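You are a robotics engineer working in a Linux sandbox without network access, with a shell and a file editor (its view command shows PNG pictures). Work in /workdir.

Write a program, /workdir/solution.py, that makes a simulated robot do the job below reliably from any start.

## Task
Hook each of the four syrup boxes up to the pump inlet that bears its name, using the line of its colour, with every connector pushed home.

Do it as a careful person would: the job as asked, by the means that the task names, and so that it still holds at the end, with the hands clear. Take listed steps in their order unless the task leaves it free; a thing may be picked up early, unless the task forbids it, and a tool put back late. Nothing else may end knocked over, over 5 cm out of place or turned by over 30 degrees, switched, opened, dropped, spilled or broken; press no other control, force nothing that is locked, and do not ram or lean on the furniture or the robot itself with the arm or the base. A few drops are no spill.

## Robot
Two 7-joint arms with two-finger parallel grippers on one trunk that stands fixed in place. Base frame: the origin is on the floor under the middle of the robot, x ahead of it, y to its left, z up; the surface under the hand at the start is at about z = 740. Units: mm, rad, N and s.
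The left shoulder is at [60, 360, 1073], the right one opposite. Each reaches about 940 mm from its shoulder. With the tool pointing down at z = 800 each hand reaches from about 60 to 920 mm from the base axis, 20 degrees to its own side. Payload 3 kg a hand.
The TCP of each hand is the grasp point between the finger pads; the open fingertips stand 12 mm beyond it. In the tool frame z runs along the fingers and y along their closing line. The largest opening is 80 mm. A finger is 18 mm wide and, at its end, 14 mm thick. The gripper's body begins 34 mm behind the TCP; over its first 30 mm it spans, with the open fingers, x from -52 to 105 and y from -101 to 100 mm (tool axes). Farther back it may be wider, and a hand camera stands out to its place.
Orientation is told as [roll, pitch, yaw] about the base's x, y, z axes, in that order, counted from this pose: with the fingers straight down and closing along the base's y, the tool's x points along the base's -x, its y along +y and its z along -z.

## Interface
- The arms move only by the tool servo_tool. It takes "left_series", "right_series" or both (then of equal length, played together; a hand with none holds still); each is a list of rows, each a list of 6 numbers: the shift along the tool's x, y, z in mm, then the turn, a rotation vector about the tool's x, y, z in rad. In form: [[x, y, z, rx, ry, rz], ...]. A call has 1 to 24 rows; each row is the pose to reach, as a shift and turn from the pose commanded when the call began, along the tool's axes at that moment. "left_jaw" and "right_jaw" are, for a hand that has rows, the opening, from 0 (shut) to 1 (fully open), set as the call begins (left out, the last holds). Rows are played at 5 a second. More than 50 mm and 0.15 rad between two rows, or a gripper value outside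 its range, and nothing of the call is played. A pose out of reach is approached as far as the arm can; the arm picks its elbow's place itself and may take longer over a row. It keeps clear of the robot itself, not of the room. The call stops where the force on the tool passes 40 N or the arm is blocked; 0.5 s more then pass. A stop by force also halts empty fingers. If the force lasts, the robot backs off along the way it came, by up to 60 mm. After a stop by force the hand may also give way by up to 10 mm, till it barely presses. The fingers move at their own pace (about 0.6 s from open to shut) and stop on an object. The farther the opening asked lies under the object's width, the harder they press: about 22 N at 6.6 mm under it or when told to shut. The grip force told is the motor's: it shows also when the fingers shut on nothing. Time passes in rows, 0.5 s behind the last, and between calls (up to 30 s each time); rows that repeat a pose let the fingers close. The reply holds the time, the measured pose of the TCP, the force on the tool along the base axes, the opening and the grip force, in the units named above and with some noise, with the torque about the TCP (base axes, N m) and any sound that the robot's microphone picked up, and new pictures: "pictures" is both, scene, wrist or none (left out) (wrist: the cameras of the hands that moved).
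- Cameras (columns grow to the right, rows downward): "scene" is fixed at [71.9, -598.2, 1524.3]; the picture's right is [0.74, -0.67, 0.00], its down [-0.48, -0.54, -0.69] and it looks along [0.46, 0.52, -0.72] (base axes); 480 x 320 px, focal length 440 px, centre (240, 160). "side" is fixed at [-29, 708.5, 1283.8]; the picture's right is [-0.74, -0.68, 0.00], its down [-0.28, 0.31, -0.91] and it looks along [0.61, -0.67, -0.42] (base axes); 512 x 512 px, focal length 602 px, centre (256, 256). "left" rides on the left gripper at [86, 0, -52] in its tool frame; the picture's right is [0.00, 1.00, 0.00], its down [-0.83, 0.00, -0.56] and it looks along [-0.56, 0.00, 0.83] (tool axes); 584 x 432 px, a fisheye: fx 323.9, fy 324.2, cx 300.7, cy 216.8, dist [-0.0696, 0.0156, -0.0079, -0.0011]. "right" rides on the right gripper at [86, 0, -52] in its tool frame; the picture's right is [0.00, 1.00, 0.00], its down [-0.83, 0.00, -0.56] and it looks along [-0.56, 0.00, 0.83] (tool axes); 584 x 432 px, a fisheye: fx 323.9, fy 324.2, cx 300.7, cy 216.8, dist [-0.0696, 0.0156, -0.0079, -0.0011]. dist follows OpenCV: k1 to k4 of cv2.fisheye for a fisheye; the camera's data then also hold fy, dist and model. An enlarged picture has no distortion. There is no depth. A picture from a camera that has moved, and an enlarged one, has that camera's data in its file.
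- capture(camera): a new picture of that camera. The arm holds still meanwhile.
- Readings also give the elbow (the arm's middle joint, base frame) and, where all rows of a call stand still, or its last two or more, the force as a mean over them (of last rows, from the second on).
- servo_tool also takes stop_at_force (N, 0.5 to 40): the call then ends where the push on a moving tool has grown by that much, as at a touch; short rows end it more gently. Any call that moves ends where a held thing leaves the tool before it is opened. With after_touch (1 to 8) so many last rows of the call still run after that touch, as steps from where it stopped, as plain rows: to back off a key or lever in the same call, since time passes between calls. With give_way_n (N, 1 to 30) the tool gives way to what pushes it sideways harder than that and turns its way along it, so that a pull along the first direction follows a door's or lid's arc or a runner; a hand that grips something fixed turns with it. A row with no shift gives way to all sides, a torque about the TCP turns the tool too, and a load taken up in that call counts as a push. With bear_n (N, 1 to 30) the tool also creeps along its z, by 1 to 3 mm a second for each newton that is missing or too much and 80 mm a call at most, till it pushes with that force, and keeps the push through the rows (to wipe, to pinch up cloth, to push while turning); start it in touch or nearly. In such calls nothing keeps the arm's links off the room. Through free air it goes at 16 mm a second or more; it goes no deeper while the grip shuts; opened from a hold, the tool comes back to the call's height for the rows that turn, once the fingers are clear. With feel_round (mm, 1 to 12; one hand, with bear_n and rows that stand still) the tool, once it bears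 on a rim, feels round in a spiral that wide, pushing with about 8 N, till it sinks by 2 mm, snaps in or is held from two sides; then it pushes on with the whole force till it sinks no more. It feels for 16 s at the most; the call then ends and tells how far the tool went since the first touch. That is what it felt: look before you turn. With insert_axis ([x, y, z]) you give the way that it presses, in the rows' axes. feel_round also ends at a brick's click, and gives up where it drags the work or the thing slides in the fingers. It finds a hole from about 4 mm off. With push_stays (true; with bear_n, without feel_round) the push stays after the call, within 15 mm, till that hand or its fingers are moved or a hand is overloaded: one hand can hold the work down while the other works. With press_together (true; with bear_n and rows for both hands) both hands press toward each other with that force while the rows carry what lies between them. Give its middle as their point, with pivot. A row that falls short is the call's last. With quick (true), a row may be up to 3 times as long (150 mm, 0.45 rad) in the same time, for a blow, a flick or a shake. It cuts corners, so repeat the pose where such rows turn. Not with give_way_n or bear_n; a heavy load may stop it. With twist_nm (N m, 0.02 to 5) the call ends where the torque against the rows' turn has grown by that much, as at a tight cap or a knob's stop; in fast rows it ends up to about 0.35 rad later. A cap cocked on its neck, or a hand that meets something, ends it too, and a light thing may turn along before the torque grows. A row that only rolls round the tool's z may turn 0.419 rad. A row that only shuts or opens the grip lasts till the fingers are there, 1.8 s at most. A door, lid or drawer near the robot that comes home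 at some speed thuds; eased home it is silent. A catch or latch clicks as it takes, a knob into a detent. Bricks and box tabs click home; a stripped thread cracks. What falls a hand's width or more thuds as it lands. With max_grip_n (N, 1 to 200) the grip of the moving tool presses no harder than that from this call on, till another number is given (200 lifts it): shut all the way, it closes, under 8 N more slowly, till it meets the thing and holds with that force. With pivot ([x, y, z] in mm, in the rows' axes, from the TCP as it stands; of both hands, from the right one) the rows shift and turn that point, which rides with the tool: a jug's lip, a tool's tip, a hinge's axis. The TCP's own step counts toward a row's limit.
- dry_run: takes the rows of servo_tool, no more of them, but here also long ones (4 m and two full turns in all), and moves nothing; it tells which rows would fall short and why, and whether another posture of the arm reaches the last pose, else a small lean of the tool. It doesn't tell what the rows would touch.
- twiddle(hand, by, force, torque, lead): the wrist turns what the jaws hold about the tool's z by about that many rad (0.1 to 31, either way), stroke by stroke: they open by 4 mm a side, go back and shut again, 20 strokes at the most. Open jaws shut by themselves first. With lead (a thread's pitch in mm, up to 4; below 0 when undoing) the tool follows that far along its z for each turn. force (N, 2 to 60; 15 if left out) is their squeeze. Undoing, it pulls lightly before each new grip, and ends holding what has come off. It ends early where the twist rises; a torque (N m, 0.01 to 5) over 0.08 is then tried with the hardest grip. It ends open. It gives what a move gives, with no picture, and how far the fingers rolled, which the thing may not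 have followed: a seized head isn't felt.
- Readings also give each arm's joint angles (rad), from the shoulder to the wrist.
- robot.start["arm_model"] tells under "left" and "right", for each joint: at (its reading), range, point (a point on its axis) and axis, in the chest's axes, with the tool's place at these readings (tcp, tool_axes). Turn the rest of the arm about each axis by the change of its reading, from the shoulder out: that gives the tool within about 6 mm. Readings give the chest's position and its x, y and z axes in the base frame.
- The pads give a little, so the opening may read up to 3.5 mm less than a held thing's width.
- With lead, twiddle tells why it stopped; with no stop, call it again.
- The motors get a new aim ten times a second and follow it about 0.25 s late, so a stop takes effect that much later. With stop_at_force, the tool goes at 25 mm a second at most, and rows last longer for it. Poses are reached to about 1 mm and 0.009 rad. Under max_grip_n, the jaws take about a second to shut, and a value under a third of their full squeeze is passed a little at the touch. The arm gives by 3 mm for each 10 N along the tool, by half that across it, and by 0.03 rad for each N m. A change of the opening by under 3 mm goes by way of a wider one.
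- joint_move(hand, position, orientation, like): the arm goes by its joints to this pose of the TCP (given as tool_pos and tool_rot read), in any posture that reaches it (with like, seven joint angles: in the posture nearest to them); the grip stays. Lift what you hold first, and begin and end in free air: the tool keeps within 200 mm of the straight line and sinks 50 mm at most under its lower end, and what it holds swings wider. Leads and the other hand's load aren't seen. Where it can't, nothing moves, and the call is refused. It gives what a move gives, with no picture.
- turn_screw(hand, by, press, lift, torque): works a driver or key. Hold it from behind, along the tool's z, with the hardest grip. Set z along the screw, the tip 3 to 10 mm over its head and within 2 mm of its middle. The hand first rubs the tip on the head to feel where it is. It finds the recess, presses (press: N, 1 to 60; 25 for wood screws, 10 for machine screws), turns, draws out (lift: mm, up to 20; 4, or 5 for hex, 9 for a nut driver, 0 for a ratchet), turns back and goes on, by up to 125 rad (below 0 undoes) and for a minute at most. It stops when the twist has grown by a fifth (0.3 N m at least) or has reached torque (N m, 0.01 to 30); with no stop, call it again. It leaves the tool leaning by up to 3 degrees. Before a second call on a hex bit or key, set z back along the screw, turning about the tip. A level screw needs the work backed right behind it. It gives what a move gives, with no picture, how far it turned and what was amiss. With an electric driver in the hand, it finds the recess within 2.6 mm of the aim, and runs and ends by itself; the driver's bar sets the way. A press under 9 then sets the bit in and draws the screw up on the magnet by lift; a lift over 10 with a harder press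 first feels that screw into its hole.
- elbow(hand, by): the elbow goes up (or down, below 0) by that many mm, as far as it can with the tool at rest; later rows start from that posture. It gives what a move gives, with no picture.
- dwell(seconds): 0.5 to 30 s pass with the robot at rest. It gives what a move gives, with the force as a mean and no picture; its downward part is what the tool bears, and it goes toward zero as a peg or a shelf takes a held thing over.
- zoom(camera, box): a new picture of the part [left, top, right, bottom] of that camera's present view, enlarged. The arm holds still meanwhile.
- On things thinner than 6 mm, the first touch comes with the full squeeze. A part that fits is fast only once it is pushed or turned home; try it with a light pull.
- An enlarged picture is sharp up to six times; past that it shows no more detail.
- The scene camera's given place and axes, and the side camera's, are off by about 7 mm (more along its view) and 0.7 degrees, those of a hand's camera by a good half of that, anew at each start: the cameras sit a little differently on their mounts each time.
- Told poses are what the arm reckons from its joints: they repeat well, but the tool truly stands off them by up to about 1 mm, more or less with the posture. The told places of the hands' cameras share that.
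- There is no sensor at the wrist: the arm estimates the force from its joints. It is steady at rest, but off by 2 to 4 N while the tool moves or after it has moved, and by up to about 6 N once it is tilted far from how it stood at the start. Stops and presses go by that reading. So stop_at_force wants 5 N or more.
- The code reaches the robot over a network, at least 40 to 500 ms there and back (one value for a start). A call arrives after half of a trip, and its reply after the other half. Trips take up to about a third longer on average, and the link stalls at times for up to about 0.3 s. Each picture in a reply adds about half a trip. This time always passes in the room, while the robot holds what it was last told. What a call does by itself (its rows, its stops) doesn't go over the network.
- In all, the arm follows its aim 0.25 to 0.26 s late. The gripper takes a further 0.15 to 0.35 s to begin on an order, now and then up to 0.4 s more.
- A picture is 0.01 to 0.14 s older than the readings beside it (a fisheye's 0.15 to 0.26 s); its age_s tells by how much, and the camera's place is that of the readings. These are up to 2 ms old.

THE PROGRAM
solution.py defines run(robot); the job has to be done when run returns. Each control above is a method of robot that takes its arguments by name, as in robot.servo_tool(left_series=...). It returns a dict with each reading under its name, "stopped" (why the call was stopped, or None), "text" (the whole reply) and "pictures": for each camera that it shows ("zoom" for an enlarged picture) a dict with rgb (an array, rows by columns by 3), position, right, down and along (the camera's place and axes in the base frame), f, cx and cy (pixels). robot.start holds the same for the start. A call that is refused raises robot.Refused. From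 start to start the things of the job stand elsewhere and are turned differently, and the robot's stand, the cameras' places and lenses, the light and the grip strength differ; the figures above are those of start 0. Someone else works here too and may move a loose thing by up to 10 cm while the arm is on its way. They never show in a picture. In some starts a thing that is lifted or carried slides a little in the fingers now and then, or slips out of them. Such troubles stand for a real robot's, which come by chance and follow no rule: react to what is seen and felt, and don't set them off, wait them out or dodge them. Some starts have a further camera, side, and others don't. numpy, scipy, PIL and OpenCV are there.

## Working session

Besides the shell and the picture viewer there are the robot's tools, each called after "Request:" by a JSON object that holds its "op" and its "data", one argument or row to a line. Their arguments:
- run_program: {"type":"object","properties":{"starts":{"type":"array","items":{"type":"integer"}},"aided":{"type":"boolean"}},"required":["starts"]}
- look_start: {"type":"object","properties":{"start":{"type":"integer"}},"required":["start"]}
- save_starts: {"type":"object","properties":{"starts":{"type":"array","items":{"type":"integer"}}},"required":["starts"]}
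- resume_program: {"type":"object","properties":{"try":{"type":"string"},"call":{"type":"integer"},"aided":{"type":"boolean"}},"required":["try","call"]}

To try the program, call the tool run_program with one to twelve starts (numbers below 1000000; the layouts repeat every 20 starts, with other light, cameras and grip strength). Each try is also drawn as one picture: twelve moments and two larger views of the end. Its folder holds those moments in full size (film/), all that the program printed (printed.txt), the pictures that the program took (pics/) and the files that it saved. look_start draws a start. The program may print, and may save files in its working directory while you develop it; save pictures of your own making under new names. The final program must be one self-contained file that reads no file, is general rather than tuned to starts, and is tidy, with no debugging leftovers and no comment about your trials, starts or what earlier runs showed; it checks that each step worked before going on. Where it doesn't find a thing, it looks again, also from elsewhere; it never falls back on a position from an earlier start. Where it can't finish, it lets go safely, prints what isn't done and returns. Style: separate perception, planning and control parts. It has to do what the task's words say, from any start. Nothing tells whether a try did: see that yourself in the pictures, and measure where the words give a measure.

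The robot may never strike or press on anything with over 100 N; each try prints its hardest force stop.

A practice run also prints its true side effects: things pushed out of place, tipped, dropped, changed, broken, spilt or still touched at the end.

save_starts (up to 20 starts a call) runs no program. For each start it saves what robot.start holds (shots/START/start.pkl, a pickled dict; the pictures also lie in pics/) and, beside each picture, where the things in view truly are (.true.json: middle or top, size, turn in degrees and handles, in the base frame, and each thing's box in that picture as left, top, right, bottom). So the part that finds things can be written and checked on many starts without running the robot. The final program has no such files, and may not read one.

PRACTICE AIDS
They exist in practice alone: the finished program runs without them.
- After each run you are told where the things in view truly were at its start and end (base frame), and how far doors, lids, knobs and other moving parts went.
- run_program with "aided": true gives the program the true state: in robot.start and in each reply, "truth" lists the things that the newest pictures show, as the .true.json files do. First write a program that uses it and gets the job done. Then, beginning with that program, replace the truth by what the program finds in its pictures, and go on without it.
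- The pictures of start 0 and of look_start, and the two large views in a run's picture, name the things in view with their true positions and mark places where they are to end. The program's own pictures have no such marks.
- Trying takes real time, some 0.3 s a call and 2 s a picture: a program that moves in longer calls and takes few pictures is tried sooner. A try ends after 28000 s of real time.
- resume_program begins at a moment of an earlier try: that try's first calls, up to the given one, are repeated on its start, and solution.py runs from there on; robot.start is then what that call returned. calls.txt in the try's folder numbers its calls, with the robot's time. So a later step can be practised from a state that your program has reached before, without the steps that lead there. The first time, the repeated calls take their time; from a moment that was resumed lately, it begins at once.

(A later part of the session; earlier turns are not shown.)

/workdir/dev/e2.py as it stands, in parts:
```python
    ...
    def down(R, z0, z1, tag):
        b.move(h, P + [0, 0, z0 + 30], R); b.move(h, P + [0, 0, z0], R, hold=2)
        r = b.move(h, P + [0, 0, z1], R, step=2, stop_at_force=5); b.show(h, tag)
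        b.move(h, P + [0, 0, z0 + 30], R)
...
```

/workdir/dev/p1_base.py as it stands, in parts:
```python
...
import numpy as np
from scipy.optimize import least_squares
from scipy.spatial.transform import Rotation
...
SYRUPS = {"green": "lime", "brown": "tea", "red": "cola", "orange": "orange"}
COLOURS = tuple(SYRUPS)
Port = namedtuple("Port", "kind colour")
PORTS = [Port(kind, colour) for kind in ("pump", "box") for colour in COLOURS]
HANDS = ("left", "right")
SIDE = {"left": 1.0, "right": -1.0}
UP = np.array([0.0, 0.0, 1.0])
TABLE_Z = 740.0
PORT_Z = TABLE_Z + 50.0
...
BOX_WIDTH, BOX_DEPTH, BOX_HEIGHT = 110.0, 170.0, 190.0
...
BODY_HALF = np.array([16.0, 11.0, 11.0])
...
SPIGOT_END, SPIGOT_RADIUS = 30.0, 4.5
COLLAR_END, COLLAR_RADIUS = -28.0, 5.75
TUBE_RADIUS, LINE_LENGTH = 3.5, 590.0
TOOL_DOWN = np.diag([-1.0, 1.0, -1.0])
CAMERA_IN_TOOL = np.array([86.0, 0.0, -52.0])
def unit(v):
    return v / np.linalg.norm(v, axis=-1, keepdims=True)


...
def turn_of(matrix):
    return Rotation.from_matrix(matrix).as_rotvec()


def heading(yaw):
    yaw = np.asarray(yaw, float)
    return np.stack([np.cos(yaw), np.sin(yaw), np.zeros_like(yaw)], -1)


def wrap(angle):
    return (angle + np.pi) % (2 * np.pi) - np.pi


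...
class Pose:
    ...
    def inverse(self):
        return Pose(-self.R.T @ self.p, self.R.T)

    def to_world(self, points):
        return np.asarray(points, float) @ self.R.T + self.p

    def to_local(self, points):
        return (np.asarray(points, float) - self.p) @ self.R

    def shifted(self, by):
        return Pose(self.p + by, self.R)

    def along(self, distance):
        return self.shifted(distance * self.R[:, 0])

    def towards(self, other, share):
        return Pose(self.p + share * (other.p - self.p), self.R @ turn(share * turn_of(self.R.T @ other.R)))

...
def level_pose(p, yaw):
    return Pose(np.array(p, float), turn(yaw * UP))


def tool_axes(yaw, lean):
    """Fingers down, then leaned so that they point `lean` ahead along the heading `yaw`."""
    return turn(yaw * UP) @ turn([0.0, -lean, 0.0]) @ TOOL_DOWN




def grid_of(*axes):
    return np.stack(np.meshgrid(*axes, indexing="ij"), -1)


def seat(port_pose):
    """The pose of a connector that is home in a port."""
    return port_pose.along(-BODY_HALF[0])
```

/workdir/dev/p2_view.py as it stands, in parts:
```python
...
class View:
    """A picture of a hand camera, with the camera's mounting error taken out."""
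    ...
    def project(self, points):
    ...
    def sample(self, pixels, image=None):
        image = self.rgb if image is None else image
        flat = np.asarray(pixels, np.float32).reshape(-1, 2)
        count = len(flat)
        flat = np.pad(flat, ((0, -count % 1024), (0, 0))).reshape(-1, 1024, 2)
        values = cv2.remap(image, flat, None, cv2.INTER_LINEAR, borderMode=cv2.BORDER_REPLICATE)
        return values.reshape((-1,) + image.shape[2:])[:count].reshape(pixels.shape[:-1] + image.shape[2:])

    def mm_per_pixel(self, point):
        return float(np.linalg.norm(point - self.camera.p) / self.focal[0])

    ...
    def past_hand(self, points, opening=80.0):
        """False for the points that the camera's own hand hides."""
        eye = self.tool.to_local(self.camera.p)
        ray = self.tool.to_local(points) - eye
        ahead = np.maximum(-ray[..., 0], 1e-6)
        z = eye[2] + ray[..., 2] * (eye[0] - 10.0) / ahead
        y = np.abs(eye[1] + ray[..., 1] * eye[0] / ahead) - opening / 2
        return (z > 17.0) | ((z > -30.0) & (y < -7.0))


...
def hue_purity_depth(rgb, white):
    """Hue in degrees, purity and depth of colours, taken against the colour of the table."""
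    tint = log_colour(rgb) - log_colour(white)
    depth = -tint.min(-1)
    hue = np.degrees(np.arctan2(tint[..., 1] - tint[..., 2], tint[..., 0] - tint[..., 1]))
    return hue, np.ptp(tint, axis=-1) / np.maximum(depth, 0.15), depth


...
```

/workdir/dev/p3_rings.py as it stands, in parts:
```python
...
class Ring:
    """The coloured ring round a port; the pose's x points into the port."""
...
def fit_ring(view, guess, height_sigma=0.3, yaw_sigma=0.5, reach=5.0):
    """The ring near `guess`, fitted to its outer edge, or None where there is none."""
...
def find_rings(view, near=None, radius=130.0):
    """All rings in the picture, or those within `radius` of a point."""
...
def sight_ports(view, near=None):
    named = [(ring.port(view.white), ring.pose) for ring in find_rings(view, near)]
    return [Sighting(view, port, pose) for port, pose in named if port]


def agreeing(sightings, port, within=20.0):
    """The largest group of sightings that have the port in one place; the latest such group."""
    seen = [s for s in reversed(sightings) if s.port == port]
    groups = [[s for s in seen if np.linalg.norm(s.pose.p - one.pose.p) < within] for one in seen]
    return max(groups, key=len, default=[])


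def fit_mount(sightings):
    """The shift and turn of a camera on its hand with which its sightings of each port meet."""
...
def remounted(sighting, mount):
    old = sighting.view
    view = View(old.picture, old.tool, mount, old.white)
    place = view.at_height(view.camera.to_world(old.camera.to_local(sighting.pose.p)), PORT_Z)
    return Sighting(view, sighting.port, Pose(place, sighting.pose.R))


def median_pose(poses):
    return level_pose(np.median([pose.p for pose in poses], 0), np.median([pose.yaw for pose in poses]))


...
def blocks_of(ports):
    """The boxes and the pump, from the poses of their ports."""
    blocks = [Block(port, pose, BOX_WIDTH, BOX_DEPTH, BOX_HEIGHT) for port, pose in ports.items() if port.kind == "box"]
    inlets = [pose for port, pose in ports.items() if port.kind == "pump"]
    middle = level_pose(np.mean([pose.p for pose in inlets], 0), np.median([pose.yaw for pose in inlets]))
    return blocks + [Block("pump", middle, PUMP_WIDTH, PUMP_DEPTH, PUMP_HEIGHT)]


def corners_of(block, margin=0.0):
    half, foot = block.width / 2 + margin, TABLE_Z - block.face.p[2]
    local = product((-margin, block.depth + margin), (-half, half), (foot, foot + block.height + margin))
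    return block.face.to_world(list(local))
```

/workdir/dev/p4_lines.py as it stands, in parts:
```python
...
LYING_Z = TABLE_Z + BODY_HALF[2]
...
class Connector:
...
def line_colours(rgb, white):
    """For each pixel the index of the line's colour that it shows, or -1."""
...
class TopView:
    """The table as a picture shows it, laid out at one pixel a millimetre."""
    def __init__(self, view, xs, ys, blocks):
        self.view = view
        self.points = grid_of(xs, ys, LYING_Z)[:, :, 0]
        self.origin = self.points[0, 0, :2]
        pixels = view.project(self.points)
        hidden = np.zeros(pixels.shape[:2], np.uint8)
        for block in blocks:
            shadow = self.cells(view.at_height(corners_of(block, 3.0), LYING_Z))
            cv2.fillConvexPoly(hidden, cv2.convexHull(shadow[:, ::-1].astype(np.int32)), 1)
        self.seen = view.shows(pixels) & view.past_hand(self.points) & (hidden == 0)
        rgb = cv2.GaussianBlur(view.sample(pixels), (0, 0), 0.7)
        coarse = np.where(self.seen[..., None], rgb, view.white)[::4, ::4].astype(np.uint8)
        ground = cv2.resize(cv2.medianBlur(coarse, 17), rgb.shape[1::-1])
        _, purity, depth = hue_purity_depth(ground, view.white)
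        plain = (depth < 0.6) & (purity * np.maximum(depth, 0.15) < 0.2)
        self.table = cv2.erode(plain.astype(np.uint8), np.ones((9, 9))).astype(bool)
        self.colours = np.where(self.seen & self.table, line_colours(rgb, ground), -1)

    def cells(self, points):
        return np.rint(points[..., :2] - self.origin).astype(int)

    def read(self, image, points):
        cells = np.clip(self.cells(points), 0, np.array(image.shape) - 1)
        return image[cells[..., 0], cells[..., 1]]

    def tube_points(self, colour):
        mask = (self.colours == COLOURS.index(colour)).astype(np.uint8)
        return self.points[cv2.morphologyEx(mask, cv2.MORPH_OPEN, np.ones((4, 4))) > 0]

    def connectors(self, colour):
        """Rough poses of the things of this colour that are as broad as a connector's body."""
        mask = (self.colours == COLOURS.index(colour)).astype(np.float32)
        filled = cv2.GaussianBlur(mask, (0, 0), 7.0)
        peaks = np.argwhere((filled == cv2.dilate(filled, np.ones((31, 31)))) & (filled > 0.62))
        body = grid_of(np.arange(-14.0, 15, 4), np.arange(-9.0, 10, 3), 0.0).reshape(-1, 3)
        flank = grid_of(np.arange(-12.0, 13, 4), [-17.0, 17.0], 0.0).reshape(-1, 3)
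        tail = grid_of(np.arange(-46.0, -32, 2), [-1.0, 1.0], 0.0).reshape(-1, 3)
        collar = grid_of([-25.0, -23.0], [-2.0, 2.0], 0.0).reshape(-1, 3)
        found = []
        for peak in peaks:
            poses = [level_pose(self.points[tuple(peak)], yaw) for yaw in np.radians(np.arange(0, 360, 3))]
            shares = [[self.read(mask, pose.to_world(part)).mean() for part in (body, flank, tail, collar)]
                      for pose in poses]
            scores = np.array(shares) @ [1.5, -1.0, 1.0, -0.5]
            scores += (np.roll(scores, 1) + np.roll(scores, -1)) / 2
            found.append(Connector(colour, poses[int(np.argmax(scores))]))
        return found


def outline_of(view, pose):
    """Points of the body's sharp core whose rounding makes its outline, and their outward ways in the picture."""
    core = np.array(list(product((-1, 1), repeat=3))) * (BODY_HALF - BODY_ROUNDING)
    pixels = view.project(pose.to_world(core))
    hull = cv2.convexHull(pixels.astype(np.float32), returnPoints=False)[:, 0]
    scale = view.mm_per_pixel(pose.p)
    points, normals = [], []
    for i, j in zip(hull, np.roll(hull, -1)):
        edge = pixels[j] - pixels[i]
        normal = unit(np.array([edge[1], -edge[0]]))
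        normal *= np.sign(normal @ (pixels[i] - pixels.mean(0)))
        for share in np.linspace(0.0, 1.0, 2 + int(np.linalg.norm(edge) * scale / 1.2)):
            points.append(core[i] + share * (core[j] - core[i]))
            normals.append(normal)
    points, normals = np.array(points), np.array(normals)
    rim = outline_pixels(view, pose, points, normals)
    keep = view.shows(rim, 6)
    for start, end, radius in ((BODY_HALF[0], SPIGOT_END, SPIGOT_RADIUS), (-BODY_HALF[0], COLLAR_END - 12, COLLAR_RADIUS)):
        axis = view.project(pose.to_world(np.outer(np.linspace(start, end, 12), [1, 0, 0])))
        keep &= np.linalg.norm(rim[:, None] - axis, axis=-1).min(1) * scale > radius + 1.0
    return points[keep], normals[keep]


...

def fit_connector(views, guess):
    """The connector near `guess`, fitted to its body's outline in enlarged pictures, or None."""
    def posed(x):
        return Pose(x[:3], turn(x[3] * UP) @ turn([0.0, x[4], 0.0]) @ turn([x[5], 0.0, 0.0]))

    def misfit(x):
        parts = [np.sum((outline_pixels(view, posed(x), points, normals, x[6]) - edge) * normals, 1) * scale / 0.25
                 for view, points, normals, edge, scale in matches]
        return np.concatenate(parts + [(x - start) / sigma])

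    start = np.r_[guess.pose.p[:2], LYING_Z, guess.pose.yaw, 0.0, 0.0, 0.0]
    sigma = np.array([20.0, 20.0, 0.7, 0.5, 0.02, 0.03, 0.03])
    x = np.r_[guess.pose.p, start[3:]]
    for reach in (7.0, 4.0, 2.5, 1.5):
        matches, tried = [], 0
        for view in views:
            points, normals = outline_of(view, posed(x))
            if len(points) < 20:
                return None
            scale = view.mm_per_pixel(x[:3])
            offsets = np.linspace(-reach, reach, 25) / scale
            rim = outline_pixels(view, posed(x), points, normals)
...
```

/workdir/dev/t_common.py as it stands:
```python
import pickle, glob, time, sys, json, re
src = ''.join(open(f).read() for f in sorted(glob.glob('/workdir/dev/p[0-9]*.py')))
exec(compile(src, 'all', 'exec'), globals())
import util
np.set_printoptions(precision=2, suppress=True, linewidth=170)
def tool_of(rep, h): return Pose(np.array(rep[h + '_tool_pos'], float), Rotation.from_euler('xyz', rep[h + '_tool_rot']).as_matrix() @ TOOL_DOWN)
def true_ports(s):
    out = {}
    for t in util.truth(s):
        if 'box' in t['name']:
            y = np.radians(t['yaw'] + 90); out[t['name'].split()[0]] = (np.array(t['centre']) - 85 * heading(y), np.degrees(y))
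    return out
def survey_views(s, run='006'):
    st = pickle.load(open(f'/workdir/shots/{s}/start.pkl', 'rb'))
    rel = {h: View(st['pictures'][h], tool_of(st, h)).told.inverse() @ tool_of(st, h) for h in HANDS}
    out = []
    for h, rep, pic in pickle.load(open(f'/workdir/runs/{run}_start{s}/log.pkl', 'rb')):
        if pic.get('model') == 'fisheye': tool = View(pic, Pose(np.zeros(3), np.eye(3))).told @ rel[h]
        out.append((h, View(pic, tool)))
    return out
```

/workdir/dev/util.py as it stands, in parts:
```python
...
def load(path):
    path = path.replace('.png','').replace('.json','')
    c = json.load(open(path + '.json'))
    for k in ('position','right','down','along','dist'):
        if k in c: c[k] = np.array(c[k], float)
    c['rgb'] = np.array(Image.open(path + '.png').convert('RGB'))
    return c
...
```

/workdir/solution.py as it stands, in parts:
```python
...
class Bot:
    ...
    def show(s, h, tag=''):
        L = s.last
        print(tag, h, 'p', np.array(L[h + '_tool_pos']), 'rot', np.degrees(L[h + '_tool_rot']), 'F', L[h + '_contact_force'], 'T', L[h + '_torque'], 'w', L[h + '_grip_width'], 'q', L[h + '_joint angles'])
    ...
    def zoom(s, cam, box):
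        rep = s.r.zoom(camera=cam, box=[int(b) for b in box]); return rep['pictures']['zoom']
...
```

View /workdir/view/m.png

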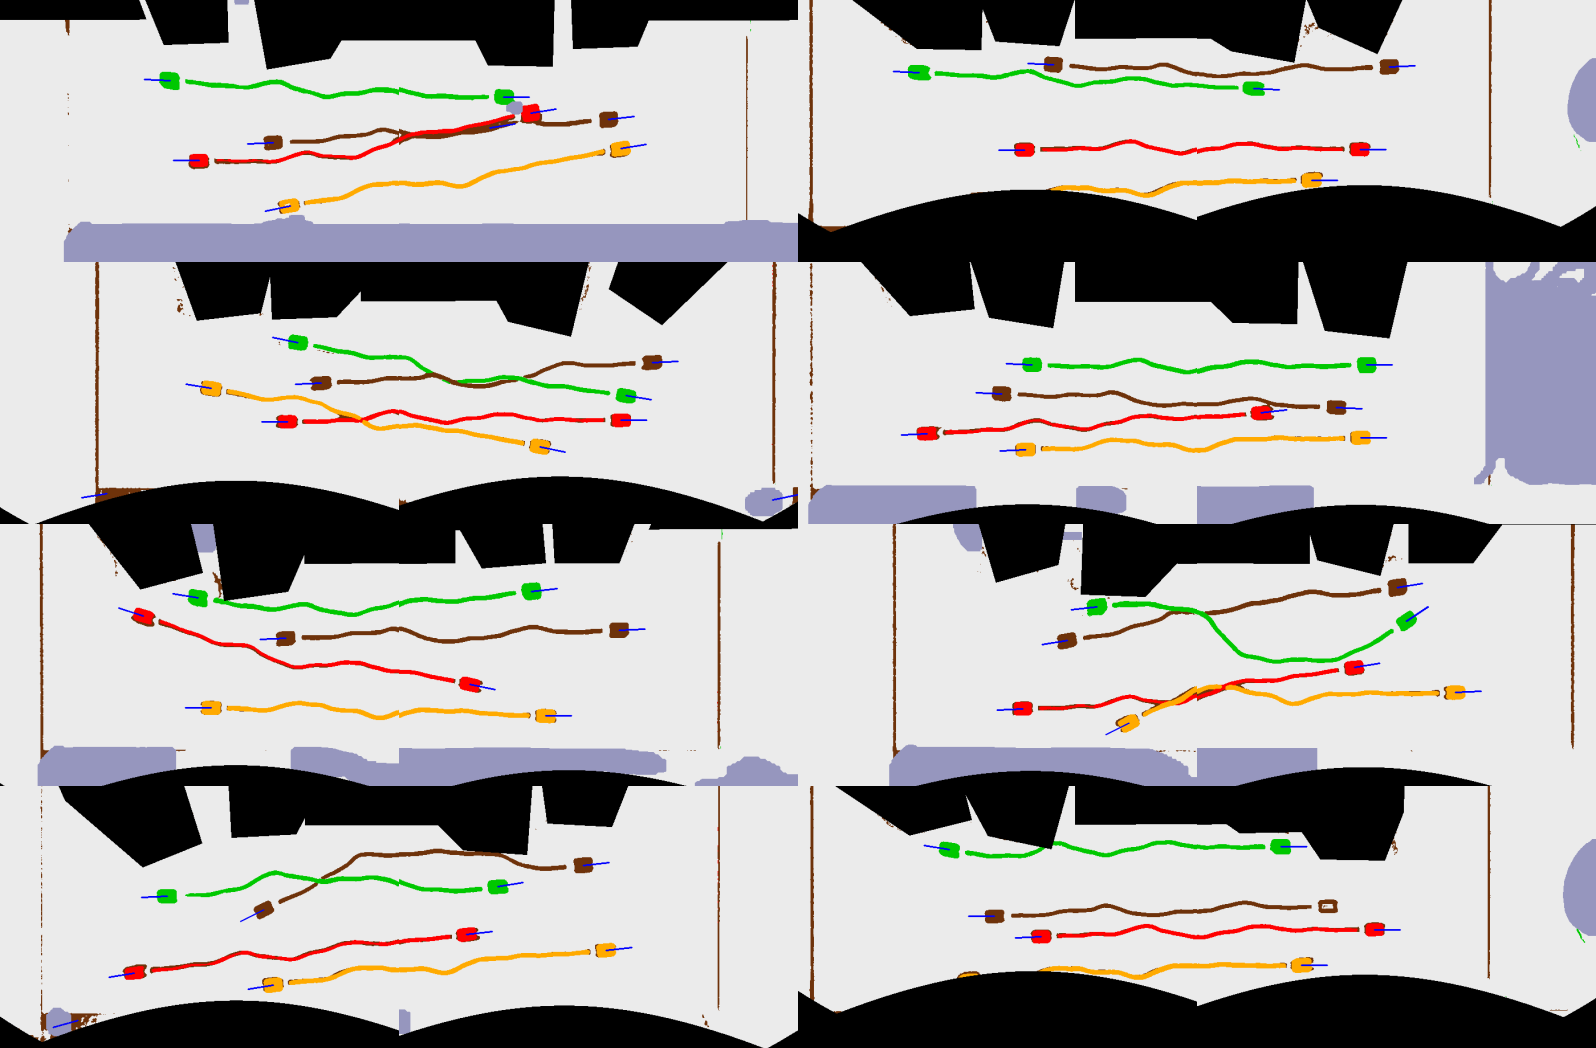

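```bash
cd /workdir/dev && df -h /workdir | tail -1 && python3 - <<'E'
s=open('p2_view.py').read()
s=s.replace("        return (z > 17.0) | ((z > -30.0) & (y < -7.0))","        return (z > 17.0) | ((z > -28.0) & ((y < -6.0) | (y > 28.0 - 0.5 * z)))")
open('p2_view.py','w').write(s)
s=open('p1_base.py').read()
s=s.replace("from scipy.optimize","from scipy.ndimage import binary_fill_holes\nfrom scipy.optimize")
open('p1_base.py','w').write(s)
s=open('p4_lines.py').read()
a=s.index("        _, purity, depth = hue_purity_depth(ground"); b=s.index("    def cells(")
s=s[:a]+"        self.colours = np.where(self.seen, line_colours(rgb, ground), -1)\n\n"+s[b:]
s=s.replace("self.seen","seen")
a=s.index("    def connectors("); b=s.index("def outline_of(")
s=s[:a]+'''    def connectors(self, colour):
        """Rough poses of what looks like a connector of this colour, each with a score."""
        mask = (self.colours == COLOURS.index(colour)).astype(np.uint8)
        glare = binary_fill_holes(mask) & (cv2.morphologyEx(mask, cv2.MORPH_CLOSE, np.ones((17, 17))) > 0)
        mask = (glare | (mask > 0)).astype(np.float32)
        filled = cv2.GaussianBlur(mask, (0, 0), 7.0)
        peaks = np.argwhere((filled == cv2.dilate(filled, np.ones((31, 31)))) & (filled > 0.55))
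        body = grid_of(np.arange(-14.0, 15, 4), np.arange(-9.0, 10, 3), 0.0)
        flanks = grid_of(np.arange(-12.0, 13, 4), [-18.0, 18.0], 0.0)
        tail = grid_of(np.arange(-46.0, -32, 2), [-1.0, 1.0], 0.0)
        collar = grid_of([-26.0, -24.0], [-2.0, 2.0], 0.0)
        found = []
        for peak in peaks[np.argsort(-filled[tuple(peaks.T)])[:8]]:
            poses = [level_pose(self.points[tuple(peak)], yaw) for yaw in np.radians(np.arange(0, 360, 3))]
            shares = [[self.read(mask, pose.to_world(part)).mean() for part in (body, flanks, tail, collar)]
                      for pose in poses]
            scores = np.array(shares) @ [1.5, -1.0, 1.0, -0.5]
            scores = (2 * scores + np.roll(scores, 1) + np.roll(scores, -1)) / 4
            found.append((scores.max(), Connector(colour, poses[int(np.argmax(scores))])))
        return found


'''+s[b:]
s=s.replace('''def fit_connector(views, guess):
    """The connector near `guess`, fitted to its body's outline in enlarged pictures, or None."""''','''def fit_connector(views, guess, flat=True):
    """The connector near `guess`, fitted to its body's outline in enlarged pictures, or None."""''')
s=s.replace('''    start = np.r_[guess.pose.p[:2], LYING_Z, guess.pose.yaw, 0.0, 0.0, 0.0]
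    sigma = np.array([20.0, 20.0, 0.7, 0.5, 0.02, 0.03, 0.03])
    x = np.r_[guess.pose.p, start[3:]]
''','''    start = np.r_[guess.pose.p, guess.pose.yaw, 0.0, 0.0, 0.0]
    sigma = np.r_[20.0, 20.0, 0.02, 0.5, 0.001, 0.001, 0.03] if flat else np.r_[20.0, 20.0, 3.0, 0.5, 0.05, 0.05, 0.03]
    x = start
''')
s+='''

def tube_heights(view, points, seats):
    """Puts points of a tube where they are on their lines of sight: it hangs from its plugged ends."""
    levels = np.arange(PORT_Z, TABLE_Z + TUBE_RADIUS, -4.2)
    placed = view.at_height(points, levels[-1])
    collars = np.reshape([pose.along(COLLAR_END).p[:2] for pose in seats], (-1, 1, 2))
    for z in levels[-2::-1]:
        trial = view.at_height(points, z)
        distance = np.linalg.norm(trial[:, :2] - collars, axis=-1).min(0, initial=np.inf)
        raised = hanging_height(distance) >= z - 2.1
        placed[raised] = trial[raised]
    return placed


def hanging_height(distance):
    """Height of a tube at this distance from its plugged end."""
    share = np.clip(distance / 150.0, 0.0, 1.0)
    return PORT_Z - (PORT_Z - TABLE_Z - TUBE_RADIUS) * share * share * (3 - 2 * share)


@dataclass
class Scene:
    ports: dict
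    plugged: set
    loose: list
    tubes: dict
    area: np.ndarray
'''
open('p4_lines.py','w').write(s)
E
cat > p5_plan.py <<'E'


# ======================================================================================
# Planning
# ======================================================================================

CLEAR_Z = TABLE_Z + BOX_HEIGHT + 55.0
LEANS = np.radians([20.0, 24.0, 16.0, 28.0, 31.0])
NUDGE_LEAN = np.radians(42.0)
COLLAR_OPENING, PINCH_OPENING = 22.0, 45.0
BACK = np.array([-1.0, 0.0, 0.0])


def balls(low, high, radius, step):
    """Balls (x, y, z, radius) that line a rounded box."""
    low, high = np.add(low, radius), np.subtract(high, radius)
    points = grid_of(*(np.linspace(a, b, 2 + int((b - a) / step)) for a, b in zip(low, high))).reshape(-1, 3)
    points = points[(np.isclose(points, low) | np.isclose(points, high)).any(1)]
    return np.c_[points, np.full(len(points), radius)]


HAND_SHAPE = np.vstack([
    balls((-19, -101, -100), (19, 101, -34), 10, 12),
    balls((-52, -17, -80), (-15, 17, -44), 4, 10),
    balls((70, -14, -80), (92, 14, -49), 3, 8),
    balls((19, -14, -95), (108, 14, -67), 4, 15),
    balls((-52, -52, -290), (52, 52, -100), 40, 30)])
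FINGER_SHAPE = np.vstack([balls((-9, 0, -12), (9, 14, 12), 1.5, 6), balls((-10, 4, -34), (10, 30, -12), 4, 10)])
CONNECTOR_SHAPE = np.vstack([balls(-BODY_HALF, BODY_HALF, 4, 8), balls((COLLAR_END, -6, -6), (SPIGOT_END, 6, 6), 5.5, 6)])


def hand_shape(opening, grasp=None):
    """The hand as balls in the tool's frame; with a grasp, also the connector that it holds."""
    finger = FINGER_SHAPE + [0.0, opening / 2, 0.0, 0.0]
    held = [np.c_[grasp.to_local(CONNECTOR_SHAPE[:, :3]), CONNECTOR_SHAPE[:, 3]]] if grasp else []
    return np.vstack([HAND_SHAPE, finger, finger * [1, -1, 1, 1]] + held)


def fingertip_reach(lean):
    return 9.0 * np.cos(lean) + 12.0 * np.sin(lean)


def collar_grasp(lean):
    """The tool in the connector's frame with the fingers on the collar, right behind the body."""
    depth = 12.0 * np.cos(lean) + 9.0 * np.sin(lean)
    return Pose(np.array([-BODY_HALF[0] - fingertip_reach(lean), 0.0, depth + 2.0 - BODY_HALF[2]]), tool_axes(0.0, lean))


def pinch_grasp(yaw, lean):
    """The tool in the connector's frame with the fingertips on the body's two ends."""
    axes = tool_axes(yaw, lean)
    return Pose(-17.5 * axes[:, 2], axes)


def upright(pose):
    """The pose without its roll about its own x."""
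    across = unit(np.cross(UP, pose.R[:, 0]))
    return Pose(pose.p, np.c_[pose.R[:, 0], across, np.cross(pose.R[:, 0], across)])


def at_height(pose, z):
    return pose.shifted((z - pose.p[2]) * UP)


def steps_along(start, path, step, turn_step):
    poses = []
    for a, b in zip([start] + path, path):
        count = np.ceil(max(np.linalg.norm(b.p - a.p) / step, np.linalg.norm(turn_of(a.R.T @ b.R)) / turn_step, 1e-3))
        poses += [a.towards(b, (k + 1) / count) for k in range(int(count))]
    return poses


class Obstacles:
    """Things on the table as maps of the distance to them, one map for each height."""

    ORIGIN, SIZE, CELL = np.array([50.0, -800.0]), (600, 1067), 1.5

    def __init__(self, outlines=(), points=np.zeros((0, 3))):
        masks = {}
        for outline in outlines:
            mask = masks.setdefault(4 * np.ceil(outline[:, 2].max() / 4), np.ones(self.SIZE, np.uint8))
            cv2.fillConvexPoly(mask, cv2.convexHull(np.stack(self.cells(outline)[::-1], -1).astype(np.int32)), 0)
        tops = TABLE_Z + 8 * np.ceil((points[:, 2] + TUBE_RADIUS - TABLE_Z) / 8)
        for top in np.unique(tops):
            masks.setdefault(top, np.ones(self.SIZE, np.uint8))[self.cells(points[tops == top])] = 0
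        self.layers = [(top, self.CELL * cv2.distanceTransform(mask, cv2.DIST_L2, 5)) for top, mask in masks.items()]

    def cells(self, points):
        cells = np.clip(np.rint((points[..., :2] - self.ORIGIN) / self.CELL).astype(int), 0, np.array(self.SIZE) - 1)
        return cells[..., 0], cells[..., 1]

    def clearance(self, poses, shape):
        """For each pose the gap between the shape there and the nearest thing."""
        points = np.array([pose.to_world(shape[:, :3]) for pose in poses], np.float32)
        cells = self.cells(points)
        gaps = np.full(points.shape[:2], 500.0, np.float32)
        for top, distance in self.layers:
            gaps = np.minimum(gaps, np.hypot(distance[cells], np.maximum(points[..., 2] - top, 0)))
        return (gaps - shape[:, 3]).min(1)


def connector_outlines(pose):
    parts = ((-BODY_HALF, BODY_HALF), ((COLLAR_END, -6, -6), (SPIGOT_END, 6, 6)))
    return [pose.to_world(list(product(*zip(low, high)))) for low, high in parts]


def solids(scene, without=None, ports=None):
    """Boxes, pump and connectors."""
    ports = ports or scene.ports
    poses = [c.pose for c in scene.loose if c is not without] + [seat(ports[port]) for port in scene.plugged]
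    return Obstacles([corners_of(block) for block in blocks_of(ports)] + sum(map(connector_outlines, poses), []))


def other_tubes(scene, connector):
    return Obstacles(points=np.vstack([points for colour, points in scene.tubes.items() if colour != connector.colour]))


def carry_route(obstacles, start, goal, shape, heights):
    """Way points by which to carry something: up, round the boxes on their near side, and down."""
    for z, back in product(list(heights) + [CLEAR_Z], (0.0, 30.0, 60.0, 100.0, 150.0)):
        first, last = at_height(start, z), at_height(goal, z)
        path = [first, first.shifted(back * BACK), last.shifted(back * BACK), last] if back else [first, last]
        gaps = obstacles.clearance([first] + steps_along(first, path[1:], 10.0, 0.08), shape)
        if gaps.min() >= min(14.0, gaps[0] - 1.0, gaps[-1] - 1.0):
            break
    return path + [goal]


def viewing_pose(port_pose, grasp):
    """Where the hand stops with a connector to look at the port."""
    return seat(port_pose).along(-62.0).shifted(55.0 * UP) @ grasp


@dataclass
class Plug:
    """Take a connector by its collar and push it into a port."""
    connector: Connector
    port: Port
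    grasp: Pose


@dataclass
class Shift:
    """Lay a connector where the hand can get at its collar."""
    connector: Connector
    grasp: Pose
    goal: Pose


@dataclass
class Nudge:
    """Push back a box that stands in the hand's way to a port."""
    port: Port
    distance: float


def nudging_pose(port_pose):
    """The shut fingertips on a box's face, above its port."""
    return port_pose @ Pose(np.array([-fingertip_reach(NUDGE_LEAN), 0.0, 32.0]), tool_axes(0.0, NUDGE_LEAN))


def ends_and_ports(scene):
    """Each loose connector with the port that it goes to; of two, the left one goes to the left port."""
    pairs = []
    for colour in COLOURS:
        ends = sorted((c for c in scene.loose if c.colour == colour), key=lambda c: c.pose.p[1])
        ports = sorted((p for p in PORTS if p.colour == colour and p not in scene.plugged), key=lambda p: scene.ports[p].p[1])
        if len(ends) == 1 and len(ports) == 2:
            ports = [ports[int(ends[0].pose.yaw > 0)]]
        pairs += zip(ends, ports)
    return pairs


def leans_at(obstacles, port_pose, margin=5.0):
    """The leans with which the hand can push a connector home there."""
    poses = [seat(port_pose).along(2.0) @ collar_grasp(lean) for lean in LEANS]
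    return LEANS[obstacles.clearance(poses, HAND_SHAPE) >= margin]


def nudges_for(scene, port):
    """The shortest pushes of one box that let the hand at a port with an easy lean."""
    def frees(box, distance):
        ports = {**scene.ports, box: scene.ports[box].along(distance)}
        blocks = Obstacles([corners_of(block) for block in blocks_of(ports) if block.name == box])
        return len(leans_at(blocks, scene.ports[port], 8.0)) >= 3

    boxes = [box for box in PORTS if box.kind == "box" and box != port and not frees(box, 0.0)]
    return [Nudge(box, next((d for d in np.arange(6.0, 150.0, 4.0) if frees(box, d)), 40.0)) for box in boxes]


def in_lane(port_pose, points):
    """Whether points lie where the tube from this port will come down."""
    local = port_pose.to_local(points)
    return (local[..., 0] > -290.0) & (np.abs(local[..., 1]) < 55.0 - 0.08 * local[..., 0])


def plugs_for(scene, connector, port, leans, tube_gap):
    hard, soft = solids(scene, connector), other_tubes(scene, connector)
    grasps = [collar_grasp(lean) for lean in leans]
    shape = hand_shape(COLLAR_OPENING)
    for grasp in grasps:
        poses = [upright(connector.pose).along(back) @ grasp for back in (0.0, -4.0)]
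        if hard.clearance(poses, shape).min() >= 4.0 and soft.clearance(poses, shape).min() >= tube_gap:
            yield Plug(connector, port, grasp)


def shifts_for(scene, connector, port, lean, lanes):
    """Ways to lay the connector where it can be taken by its collar, out of the given ports' lanes."""
    hard, soft = solids(scene, connector), other_tubes(scene, connector)
    here, shape = upright(connector.pose), hand_shape(PINCH_OPENING)
    side = -np.sign(here.yaw) * np.pi / 2
    options = list(product(np.radians([0, -10, 10, -20, 20]), np.radians([10, 20, 28, 33])))
    grasps = [pinch_grasp(side + skew, tilt) for skew, tilt in options]
    poses = [here @ grasp for grasp in grasps]
    room = hard.clearance(poses, shape)
    costs = (np.degrees([abs(skew) + 0.2 * tilt for skew, tilt in options]) + 3.0 * np.maximum(12.0 - room, 0)
             + 3.0 * np.maximum(2.0 - soft.clearance(poses, shape), 0))
    usable = [k for k in np.argsort(costs) if room[k] >= 3.0][:3]
    if not usable:
        return
    goals = resting_places(scene, connector, hard, soft, collar_grasp(lean), lanes)
    for k in usable:
        held = pinch_grasp(side, options[k][1])
        free = hard.clearance([goal @ held for goal in goals], shape) >= 5.0 if goals else []
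        if np.any(free):
            yield Shift(connector, grasps[k], goals[int(np.argmax(free))])


def resting_places(scene, connector, hard, soft, grasp, lanes):
    """Poses on the table near a connector, the best first, at which the hand has room for the grasp."""
    here = connector.pose
    offsets = np.arange(-204.0, 205.0, 12.0)
    places = grid_of(here.p[0] + offsets, here.p[1] + offsets, LYING_Z).reshape(-1, 3)
    places = places[((places[:, :2] > scene.area[0]) & (places[:, :2] < scene.area[1])).all(1)]
    ends = [(seat(scene.ports[p]).p, 0.8 * LINE_LENGTH) for p in scene.plugged if p.colour == connector.colour]
    ends += [(c.pose.p, LINE_LENGTH + 20.0) for c in scene.loose if c.colour == connector.colour and c is not connector]
    for end, length in ends:
        places = places[np.linalg.norm(places - end, axis=1) < max(length, np.linalg.norm(here.p - end))]
    ranked = []
    for swing in np.radians([0.0, -20.0, 20.0]) if len(places) else ():
        goals = [level_pose(place, here.yaw + swing) for place in places]
        tools = [goal @ grasp for goal in goals]
        room = np.minimum(hard.clearance(tools, hand_shape(COLLAR_OPENING)), hard.clearance(goals, CONNECTOR_SHAPE))
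        local = here.to_local(places)
        costs = (np.linalg.norm(local, axis=1) + 0.7 * np.maximum(-local[:, 0], 0) + 1.2 * abs(np.degrees(swing))
                 + 5.0 * np.maximum(22.0 - room, 0)
                 + 8.0 * np.maximum(12.0 - soft.clearance(tools, hand_shape(COLLAR_OPENING)), 0)
                 + 8.0 * np.maximum(6.0 - soft.clearance(goals, CONNECTOR_SHAPE), 0))
        for port in lanes:
            costs += 250.0 * in_lane(scene.ports[port], places)
        ranked += [(cost, goal) for cost, goal, gap, far in zip(costs, goals, room, np.linalg.norm(local, axis=1))
                   if gap >= 8.0 and far > 15.0]
    return [goal for _, goal in sorted(ranked, key=lambda entry: entry[0])[:60]]


def actions(scene, setbacks, shifts):
    """What could be done next, the best first.

    The pump's ends go first, as no connector lies where their tubes come down. A connector is
    moved only where it can't be taken as it lies, or where another tube would cover it.
    """
    pairs = ends_and_ports(scene)
    fixed = solids(Scene(scene.ports, scene.plugged, [], {}, scene.area))
    leans = {port: leans_at(fixed, scene.ports[port]) for _, port in pairs}
    for port, usable in leans.items():
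        if len(usable) < 2:
            yield from (nudge for nudge in nudges_for(scene, port) if setbacks[nudge.port, "nudge"] < 3)
    pairs = [(connector, port) for connector, port in pairs if len(leans[port])]
    covers = {port: [(c, p) for c, p in pairs if c is not connector and in_lane(scene.ports[port], c.pose.p)]
              for connector, port in pairs}
    for rank in sorted({(setbacks[port] // 2, port.kind == "box") for _, port in pairs}):
        stage = [(connector, port) for connector, port in pairs if (setbacks[port] // 2, port.kind == "box") == rank]
        stage.sort(key=lambda pair: (len(covers[pair[1]]), -pair[0].pose.p[0]))
        for connector, port in stage:
            if not covers[port]:
                yield from plugs_for(scene, connector, port, leans[port], 1.0)
        for connector, port in stage:
            ready = next(plugs_for(scene, connector, port, leans[port], 1.0), None)
            for moved, its_port in covers[port] if ready else [(connector, port)]:
                if shifts[its_port] < 3:
                    lanes = [p for _, p in pairs if p != its_port and (p == port or p.kind == "pump" != its_port.kind)]
                    yield from shifts_for(scene, moved, its_port, leans[its_port][0], lanes)
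        for tube_gap in (1.0, -np.inf):
            for connector, port in stage:
                yield from plugs_for(scene, connector, port, leans[port], tube_gap)
E
cat > p6_control.py <<'E'


# ======================================================================================
# Control
# ======================================================================================

class Setback(Exception):
    """A step didn't work; the job looks again and plans anew."""


class Hand:
    """One arm with its gripper and its camera."""

    def __init__(self, robot, name, readings):
        self.robot, self.name, self.readings = robot, name, readings
        self.first_picture, self.first_pose = robot.start["pictures"][name], self.pose
        self.mount, self.white = np.zeros(6), None

    @property
    def pose(self):
        turned = Rotation.from_euler("xyz", self.readings[f"{self.name}_tool_rot"]).as_matrix()
        return Pose(np.array(self.readings[f"{self.name}_tool_pos"], float), turned @ TOOL_DOWN)

    @property
    def width(self):
        return self.readings[f"{self.name}_grip_width"]

    @property
    def force(self):
        return np.array(self.readings[f"{self.name}_contact_force"], float)

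    def rows_to(self, poses):
        base = self.pose.inverse()
        return [np.r_[step.p, turn_of(step.R)].tolist() for step in (base @ pose for pose in poses)]

    def play(self, rows, opening=None, **options):
        if opening is not None:
            options[f"{self.name}_jaw"] = opening / 80.0
        reply = self.robot.servo_tool(**{f"{self.name}_series": rows}, **options)
        self.readings.update(reply)
        return reply

    def reaches(self, path):
        return "fall short" not in self.robot.dry_run(**{f"{self.name}_series": self.rows_to(path)})["text"]

    def follow(self, path, step=40.0, guard=None, opening=None, rest=0):
        """Goes along a path; a touch of `guard` newtons, or not getting there, is a setback."""
        poses = steps_along(self.pose, path, step, 0.12)
        options = {"stop_at_force": guard} if guard else {}
        while poses:
            rows, poses = self.rows_to(poses[:20]), poses[20:]
            reply = self.play(rows + ([] if poses else rows[-1:] * rest), opening, **options)
            if reply["stopped"]:
                raise Setback(f"the {self.name} hand was stopped: {reply['stopped']}")
            if poses and np.linalg.norm(poses[0].p - self.pose.p) > 48.0:
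                poses = steps_along(self.pose, poses[:1], step, 0.12) + poses[1:]
        if np.linalg.norm(self.pose.p - path[-1].p) > 12.0:
            raise Setback(f"the {self.name} hand fell short")

    def settle(self, pose, guard=12.0):
        """Goes to a pose close by and takes out what it is off by."""
        for _ in range(3):
            self.follow([pose], step=8.0, guard=guard, rest=1)
            off = pose.inverse() @ self.pose
            if np.linalg.norm(off.p) + 60.0 * np.linalg.norm(turn_of(off.R)) < 0.7:
                break

    def creep(self, shift, step, limit=None):
        """Moves by a small shift, slowly, till the push grows by `limit`."""
        count = int(np.clip(np.ceil(np.linalg.norm(shift) / step), 1, 22))
        rows = [np.r_[self.pose.R.T @ shift * min(k + 1, count) / count, 0, 0, 0].tolist() for k in range(count + 2)]
        return self.play(rows, **({"stop_at_force": limit} if limit else {}))

    def grip(self, opening):
        self.play([[0.0] * 6] * 3, opening)
        return self.width

    def look(self):
        return View(self.robot.capture(camera=self.name)["pictures"][self.name], self.pose, self.mount, self.white)

    def look_closely(self, point, radius):
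        lens = View(self.first_picture, self.first_pose, self.mount)
        spot = self.first_pose.to_world(self.pose.to_local(point))
        size = np.array(lens.rgb.shape[1::-1])
        half = np.clip(radius / lens.mm_per_pixel(spot), 45.0, 140.0)
        centre = np.clip(lens.project(spot), half, size - half)
        box = [int(edge) for edge in np.r_[centre - half, centre + half]]
        return View(self.robot.zoom(camera=self.name, box=box)["pictures"]["zoom"], self.pose, self.mount, self.white)

    def go_looking(self, camera_place, yaw, lean):
        """Brings the camera to a place above everything on the table."""
        axes = tool_axes(yaw, lean)
        self.follow([Pose(camera_place - axes @ CAMERA_IN_TOOL, axes)], opening=80.0, rest=3)


class Observer:
    """Keeps up with what is where, from the hands' cameras."""

    SURVEY = [((330, 290, 1190), 0, -8), ((300, 400, 1030), -45, 12), ((270, 150, 1000), 0, 22), ((300, 0, 1030), 45, 12)]
    FURTHER = [((330, 480, 1020), 10, 18), ((250, 330, 1010), 0, 22), ((400, 280, 1030), 35, 12), ((380, 20, 1020), 0, 15)]

    def __init__(self, hands):
        self.hands = hands
        self.ports, self.plugged, self.known, self.area = {}, set(), [], None
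        self.close_views = {}

    def tour(self, hand, stops):
        sightings = []
        for place, yaw, lean in stops:
            hand.go_looking(np.array(place) * [1, SIDE[hand.name], 1], SIDE[hand.name] * np.radians(yaw), np.radians(lean))
            view = hand.look()
            if hand.white is None:
                table = view.project(grid_of(np.arange(350.0, 470, 5), np.arange(-250.0, 250, 5) + view.camera.p[1], TABLE_Z))
                hand.white = view.white = np.median(view.sample(table).reshape(-1, 3), 0)
            sightings += sight_ports(view)
        return sightings

    def survey(self):
        """Finds the ports, and from them how each camera sits on its hand."""
        sightings = []
        for hand in self.hands:
            hand.go_looking(np.array([400.0, 380.0 * SIDE[hand.name], 1190.0]), 0.0, 0.0)
        for hand in self.hands:
            seen = self.tour(hand, self.SURVEY)
            hand.mount = fit_mount(seen)
            sightings += [remounted(sighting, hand.mount) for sighting in seen]
            hand.go_looking(np.array([400.0, 380.0 * SIDE[hand.name], 1190.0]), 0.0, 0.0)
        for hand, stop in product(self.hands, self.FURTHER):
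            if min(len(agreeing(sightings, port)) for port in PORTS) < 2:
                sightings += self.tour(hand, [stop])
                hand.go_looking(np.array([400.0, 380.0 * SIDE[hand.name], 1190.0]), 0.0, 0.0)
        groups = {port: agreeing(sightings, port) for port in PORTS}
        self.ports = {port: median_pose([s.pose for s in group]) for port, group in groups.items() if group}
        return [port for port in PORTS if port not in self.ports]

    @property
    def pump(self):
        return blocks_of(self.ports)[-1].face.p

    def park(self, hand, aside=np.zeros(3)):
        place = np.array([self.pump[0] - 275.0, self.pump[1] + 300.0 * SIDE[hand.name], 1190.0])
        hand.go_looking(place + aside, 0.0, np.radians(-8.0))

    def nearest_hand(self, point):
        return self.hands[int(point[1] < self.pump[1])]

    def check_boxes(self, views):
        """Finds anew each box whose ring is no longer where it was."""
        for port in (port for port in PORTS if port.kind == "box"):
            hand = self.nearest_hand(self.ports[port].p)
            ring = fit_ring(views[hand], self.ports[port])
            if not (ring and ring.support > 0.4 and np.linalg.norm(ring.pose.p - self.ports[port].p) < 5.0):
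                self.find_box(hand, port)

    def find_box(self, hand, port):
        old = self.ports[port]
        for swing in np.radians([0.0, 25.0, -25.0]):
            yaw = 0.5 * old.yaw + swing
            hand.go_looking(at_height(old, 1020.0).p - 280.0 * heading(yaw), yaw, np.radians(14.0))
            view = hand.look()
            rings = [fit_ring(view, old)] + find_rings(view, old.p)
            rings = [ring for ring in rings if ring and ring.support > 0.5 and ring.port(hand.white) == port]
            if rings:
                self.ports[port] = max(rings, key=lambda ring: ring.support).pose
                break
        self.park(hand)

    def confirm(self, hand, guess):
        """The connector that a rough guess stands for, if an enlarged picture bears it out."""
        for known in self.known:
            if (known.colour == guess.colour and np.linalg.norm((known.pose.p - guess.pose.p)[:2]) < 0.1
                    and abs(wrap(known.pose.yaw - guess.pose.yaw)) < 0.01):
                return known
        view = hand.look_closely(guess.pose.p, 50.0)
        return fit_connector([view], guess)

    def scene(self, aside=np.zeros(3)):
        for hand in self.hands:
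            self.park(hand, aside)
        views = {hand: hand.look() for hand in self.hands}
        self.check_boxes(views)
        xs = self.pump[0] + np.arange(-380.0, 60.0)
        tops = {hand: TopView(view, xs, self.pump[1] + 300.0 * SIDE[hand.name] + np.arange(-370.0, 370.0), blocks_of(self.ports))
                for hand, view in views.items()}
        loose, tubes = [], {}
        for colour in COLOURS:
            seats = [seat(self.ports[port]) for port in self.plugged if port.colour == colour]
            points = {hand: top.tube_points(colour) for hand, top in tops.items()}
            tubes[colour] = np.vstack([tube_heights(views[hand], p[(p[:, 1] - self.pump[1]) * SIDE[hand.name] > -10], seats)
                                       for hand, p in points.items()])
            found = [(score, guess) for hand, top in tops.items() for score, guess in top.connectors(colour)
                     if (guess.pose.p[1] - self.pump[1]) * SIDE[hand.name] > -10
                     and all(np.linalg.norm(views[hand].at_height(s.p, LYING_Z) - guess.pose.p) > 22 for s in seats)]
            ends = []
            for score, guess in sorted(found, key=lambda entry: -entry[0]):
                if score > 1.0 and len(ends) < 2 - len(seats) and all(np.linalg.norm(e.pose.p - guess.pose.p) > 20 for e in ends):
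                    ends.append(guess)
            loose += ends
        if self.area is None and loose:
            places = np.array([c.pose.p[:2] for c in loose] + [pose.p[:2] for pose in self.ports.values()])
            self.area = np.array([places.min(0) - [0.0, 60.0], places.max(0) + [0.0, 60.0]])
        return Scene(dict(self.ports), set(self.plugged), loose, tubes, self.area)


class Job:
    """Looks, picks the best action that a hand can reach, does it, and so on till all is plugged."""

    def __init__(self, robot):
        readings = dict(robot.start)
        self.robot = robot
        self.hands = [Hand(robot, name, readings) for name in HANDS]
        self.observer = Observer(self.hands)
        self.setbacks, self.shifts = Counter(), Counter()

    def run(self):
        missing = self.observer.survey()
        for _ in range(24):
            if missing or len(self.observer.plugged) == len(PORTS):
                break
            scene = self.observer.scene()
            choice = self.choose(scene)
            if not choice:
                break
            hand, action = choice
            try:
                {Plug: self.plug, Shift: self.shift, Nudge: self.nudge}[type(action)](hand, scene, action)
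            except Setback as setback:
                print(f"Trying again: {setback}.")
                self.note_setback(scene, action)
            self.withdraw(hand)
        self.observer.scene()
        for port in PORTS:
            if port not in self.observer.plugged:
                print(f"Not done: the {SYRUPS[port.colour]} line is not in its {port.kind} port.")

    def note_setback(self, scene, action):
        if isinstance(action, Nudge):
            self.setbacks[action.port, "nudge"] += 1
        else:
            self.setbacks[dict(ends_and_ports(scene))[action.connector]] += 1

    def choose(self, scene):
        for action in actions(scene, self.setbacks, self.shifts):
            path = self.way_of(scene, action)
            first = self.observer.nearest_hand(path[0].p)
            for hand in sorted(self.hands, key=lambda hand: hand is not first):
                if hand.reaches(path):
                    return hand, action
        return None

    @staticmethod
    def way_of(scene, action):
        """The poses that the hand has to reach for an action."""
        if isinstance(action, Nudge):
            touch = nudging_pose(scene.ports[action.port])
            path = [touch.shifted(-20.0 * scene.ports[action.port].R[:, 0]), touch.shifted(action.distance * scene.ports[action.port].R[:, 0])]
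        else:
            pick = upright(action.connector.pose) @ action.grasp
            if isinstance(action, Shift):
                ends = [action.goal @ action.grasp]
            else:
                ends = [viewing_pose(scene.ports[action.port], action.grasp), seat(scene.ports[action.port]) @ action.grasp]
            path = [pick, at_height(pick, ends[0].p[2])] + ends
        return [at_height(path[0], CLEAR_Z)] + path + [at_height(path[-1], CLEAR_Z)]

    def withdraw(self, hand):
        if hand.pose.p[2] < CLEAR_Z:
            hand.follow([at_height(hand.pose, CLEAR_Z)])

    def hover_and_locate(self, hand, connector, grasp, opening):
        """Brings the hand over a connector and finds exactly how that lies."""
        from_afar = hand.look_closely(connector.pose.p, 50.0)
        rough = fit_connector([from_afar], connector) or connector
        pick = upright(rough.pose) @ grasp
        hand.follow([at_height(pick, CLEAR_Z)], opening=80.0)
        hand.follow([pick.shifted(105.0 * UP)], guard=15.0, rest=3)
        close = hand.look_closely(rough.pose.p, 45.0)
        flat = fit_connector([close], rough)
        free = fit_connector([from_afar, close], rough, flat=False)
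        raised = free and (free.pose.p[2] > LYING_Z + 2.5)
        found = free if raised else flat
        if not found:
            raise Setback(f"the {connector.colour} connector is not where it was")
        hand.grip(opening)
        return upright(found.pose)

    def shift(self, hand, scene, action):
        connector, grasp = action.connector, action.grasp
        self.shifts[dict(ends_and_ports(scene))[connector]] += 1
        pick = self.hover_and_locate(hand, connector, grasp, PINCH_OPENING) @ grasp
        hand.follow([pick.shifted(12.0 * UP)], guard=12.0)
        hand.settle(pick.shifted(6.0 * UP))
        hand.creep(-6.0 * UP, 1.0, 7.0)
        if not 27.0 < hand.grip(0.0) < 34.0:
            hand.grip(PINCH_OPENING)
            raise Setback(f"the fingers missed the {connector.colour} connector")
        held = pinch_grasp(np.sign(wrap(grasp.yaw - np.pi)) * np.pi / 2, np.arccos(-grasp.R[2, 2]))
        goal = action.goal @ held
        try:
            heights = goal.p[2] + np.array([32.0, 55.0, 80.0])
            route = carry_route(solids(scene, connector), hand.pose, goal.shifted(10.0 * UP), hand_shape(32.0, held), heights)
            hand.follow(route, guard=15.0)
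            hand.creep(-9.5 * UP, 1.0, 6.0)
        finally:
            hand.grip(PINCH_OPENING)

    def nudge(self, hand, scene, action):
        face = scene.ports[action.port]
        start = nudging_pose(face).shifted(-15.0 * face.R[:, 0])
        hand.follow([at_height(start, CLEAR_Z)], opening=0.0)
        hand.follow([start], guard=15.0)
        self.setbacks[action.port, "nudge"] += 1
        hand.creep((15.0 + action.distance + 4.0) * face.R[:, 0], 2.0, 34.0)
        hand.follow([start])
        self.observer.ports[action.port] = face.along(action.distance)
        self.withdraw(hand)
        self.observer.find_box(hand, action.port)

    def plug(self, hand, scene, action):
        connector, port, grasp = action.connector, action.port, action.grasp
        lying = self.hover_and_locate(hand, connector, grasp, COLLAR_OPENING)
        above = lying.along(-4.0) @ grasp
        hand.follow([above.shifted(30.0 * UP)], guard=12.0)
        hand.settle(above.shifted(22.0 * UP))
        hand.settle(above, guard=8.0)
        hand.grip(15.0)
        hand.creep(4.5 * lying.R[:, 0], 1.5, 8.0)
        if not 7.5 < hand.grip(0.0) < 11.5:
            hand.grip(COLLAR_OPENING)
            raise Setback(f"the fingers missed the {connector.colour} connector's collar")
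        hand.look_closely(lying.p, 35.0)
        pick = hand.pose
        try:
            view_from = viewing_pose(scene.ports[port], grasp)
            route = carry_route(solids(scene, connector), pick, view_from, hand_shape(12.0, grasp), view_from.p[2:])
            hand.follow(route, guard=15.0, rest=3)
            if hand.width < 7.5:
                raise Setback(f"the {connector.colour} connector slipped out")
            ring = fit_ring(hand.look_closely(scene.ports[port].p, 45.0), scene.ports[port], yaw_sigma=0.005)
            if not ring:
                raise Setback("the port is not where it was")
            self.push_home(hand, ring.pose, grasp)
            self.observer.plugged.add(port)
        finally:
            hand.grip(COLLAR_OPENING)
            hand.creep(-8.0 * scene.ports[port].R[:, 0], 4.0)

    def push_home(self, hand, port_pose, grasp):
        axis = port_pose.R[:, 0]
        spigot = SPIGOT_END - BODY_HALF[0]
        for across, up in ((0, 0), (0, 2.5), (0, -2.5), (2.5, 0), (-2.5, 0), (0, 5), (0, -5)):
            home = seat(port_pose).shifted(port_pose.R @ [0.0, across, up]) @ grasp
            hand.settle(home.shifted(-(spigot + 6.0) * axis))
            if (across, up) == (0, 0):
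                hand.look_closely(port_pose.along(-25.0).p, 35.0)
            reply = hand.creep(11.0 * axis, 0.5, 8.0)
            if reply["stopped"] and (home.p - hand.pose.p) @ axis > spigot - 3.5:
                continue
            for _ in range(4):
                reply = hand.creep(np.clip((home.p - hand.pose.p) @ axis + 1.0, 1.0, 11.0) * axis, 0.5, 12.0)
                if "snap" in reply["text"]:
                    return
                if -hand.force @ axis > 17.0:
                    break
        raise Setback("the connector didn't click home")


def run(robot):
    Job(robot).run()
E
cat > x_dev.py <<'E'


# ---- dev logging (not part of the final program) ----
import pickle as _pk, traceback as _tb, time as _time
np.set_printoptions(precision=1, suppress=True, linewidth=200)
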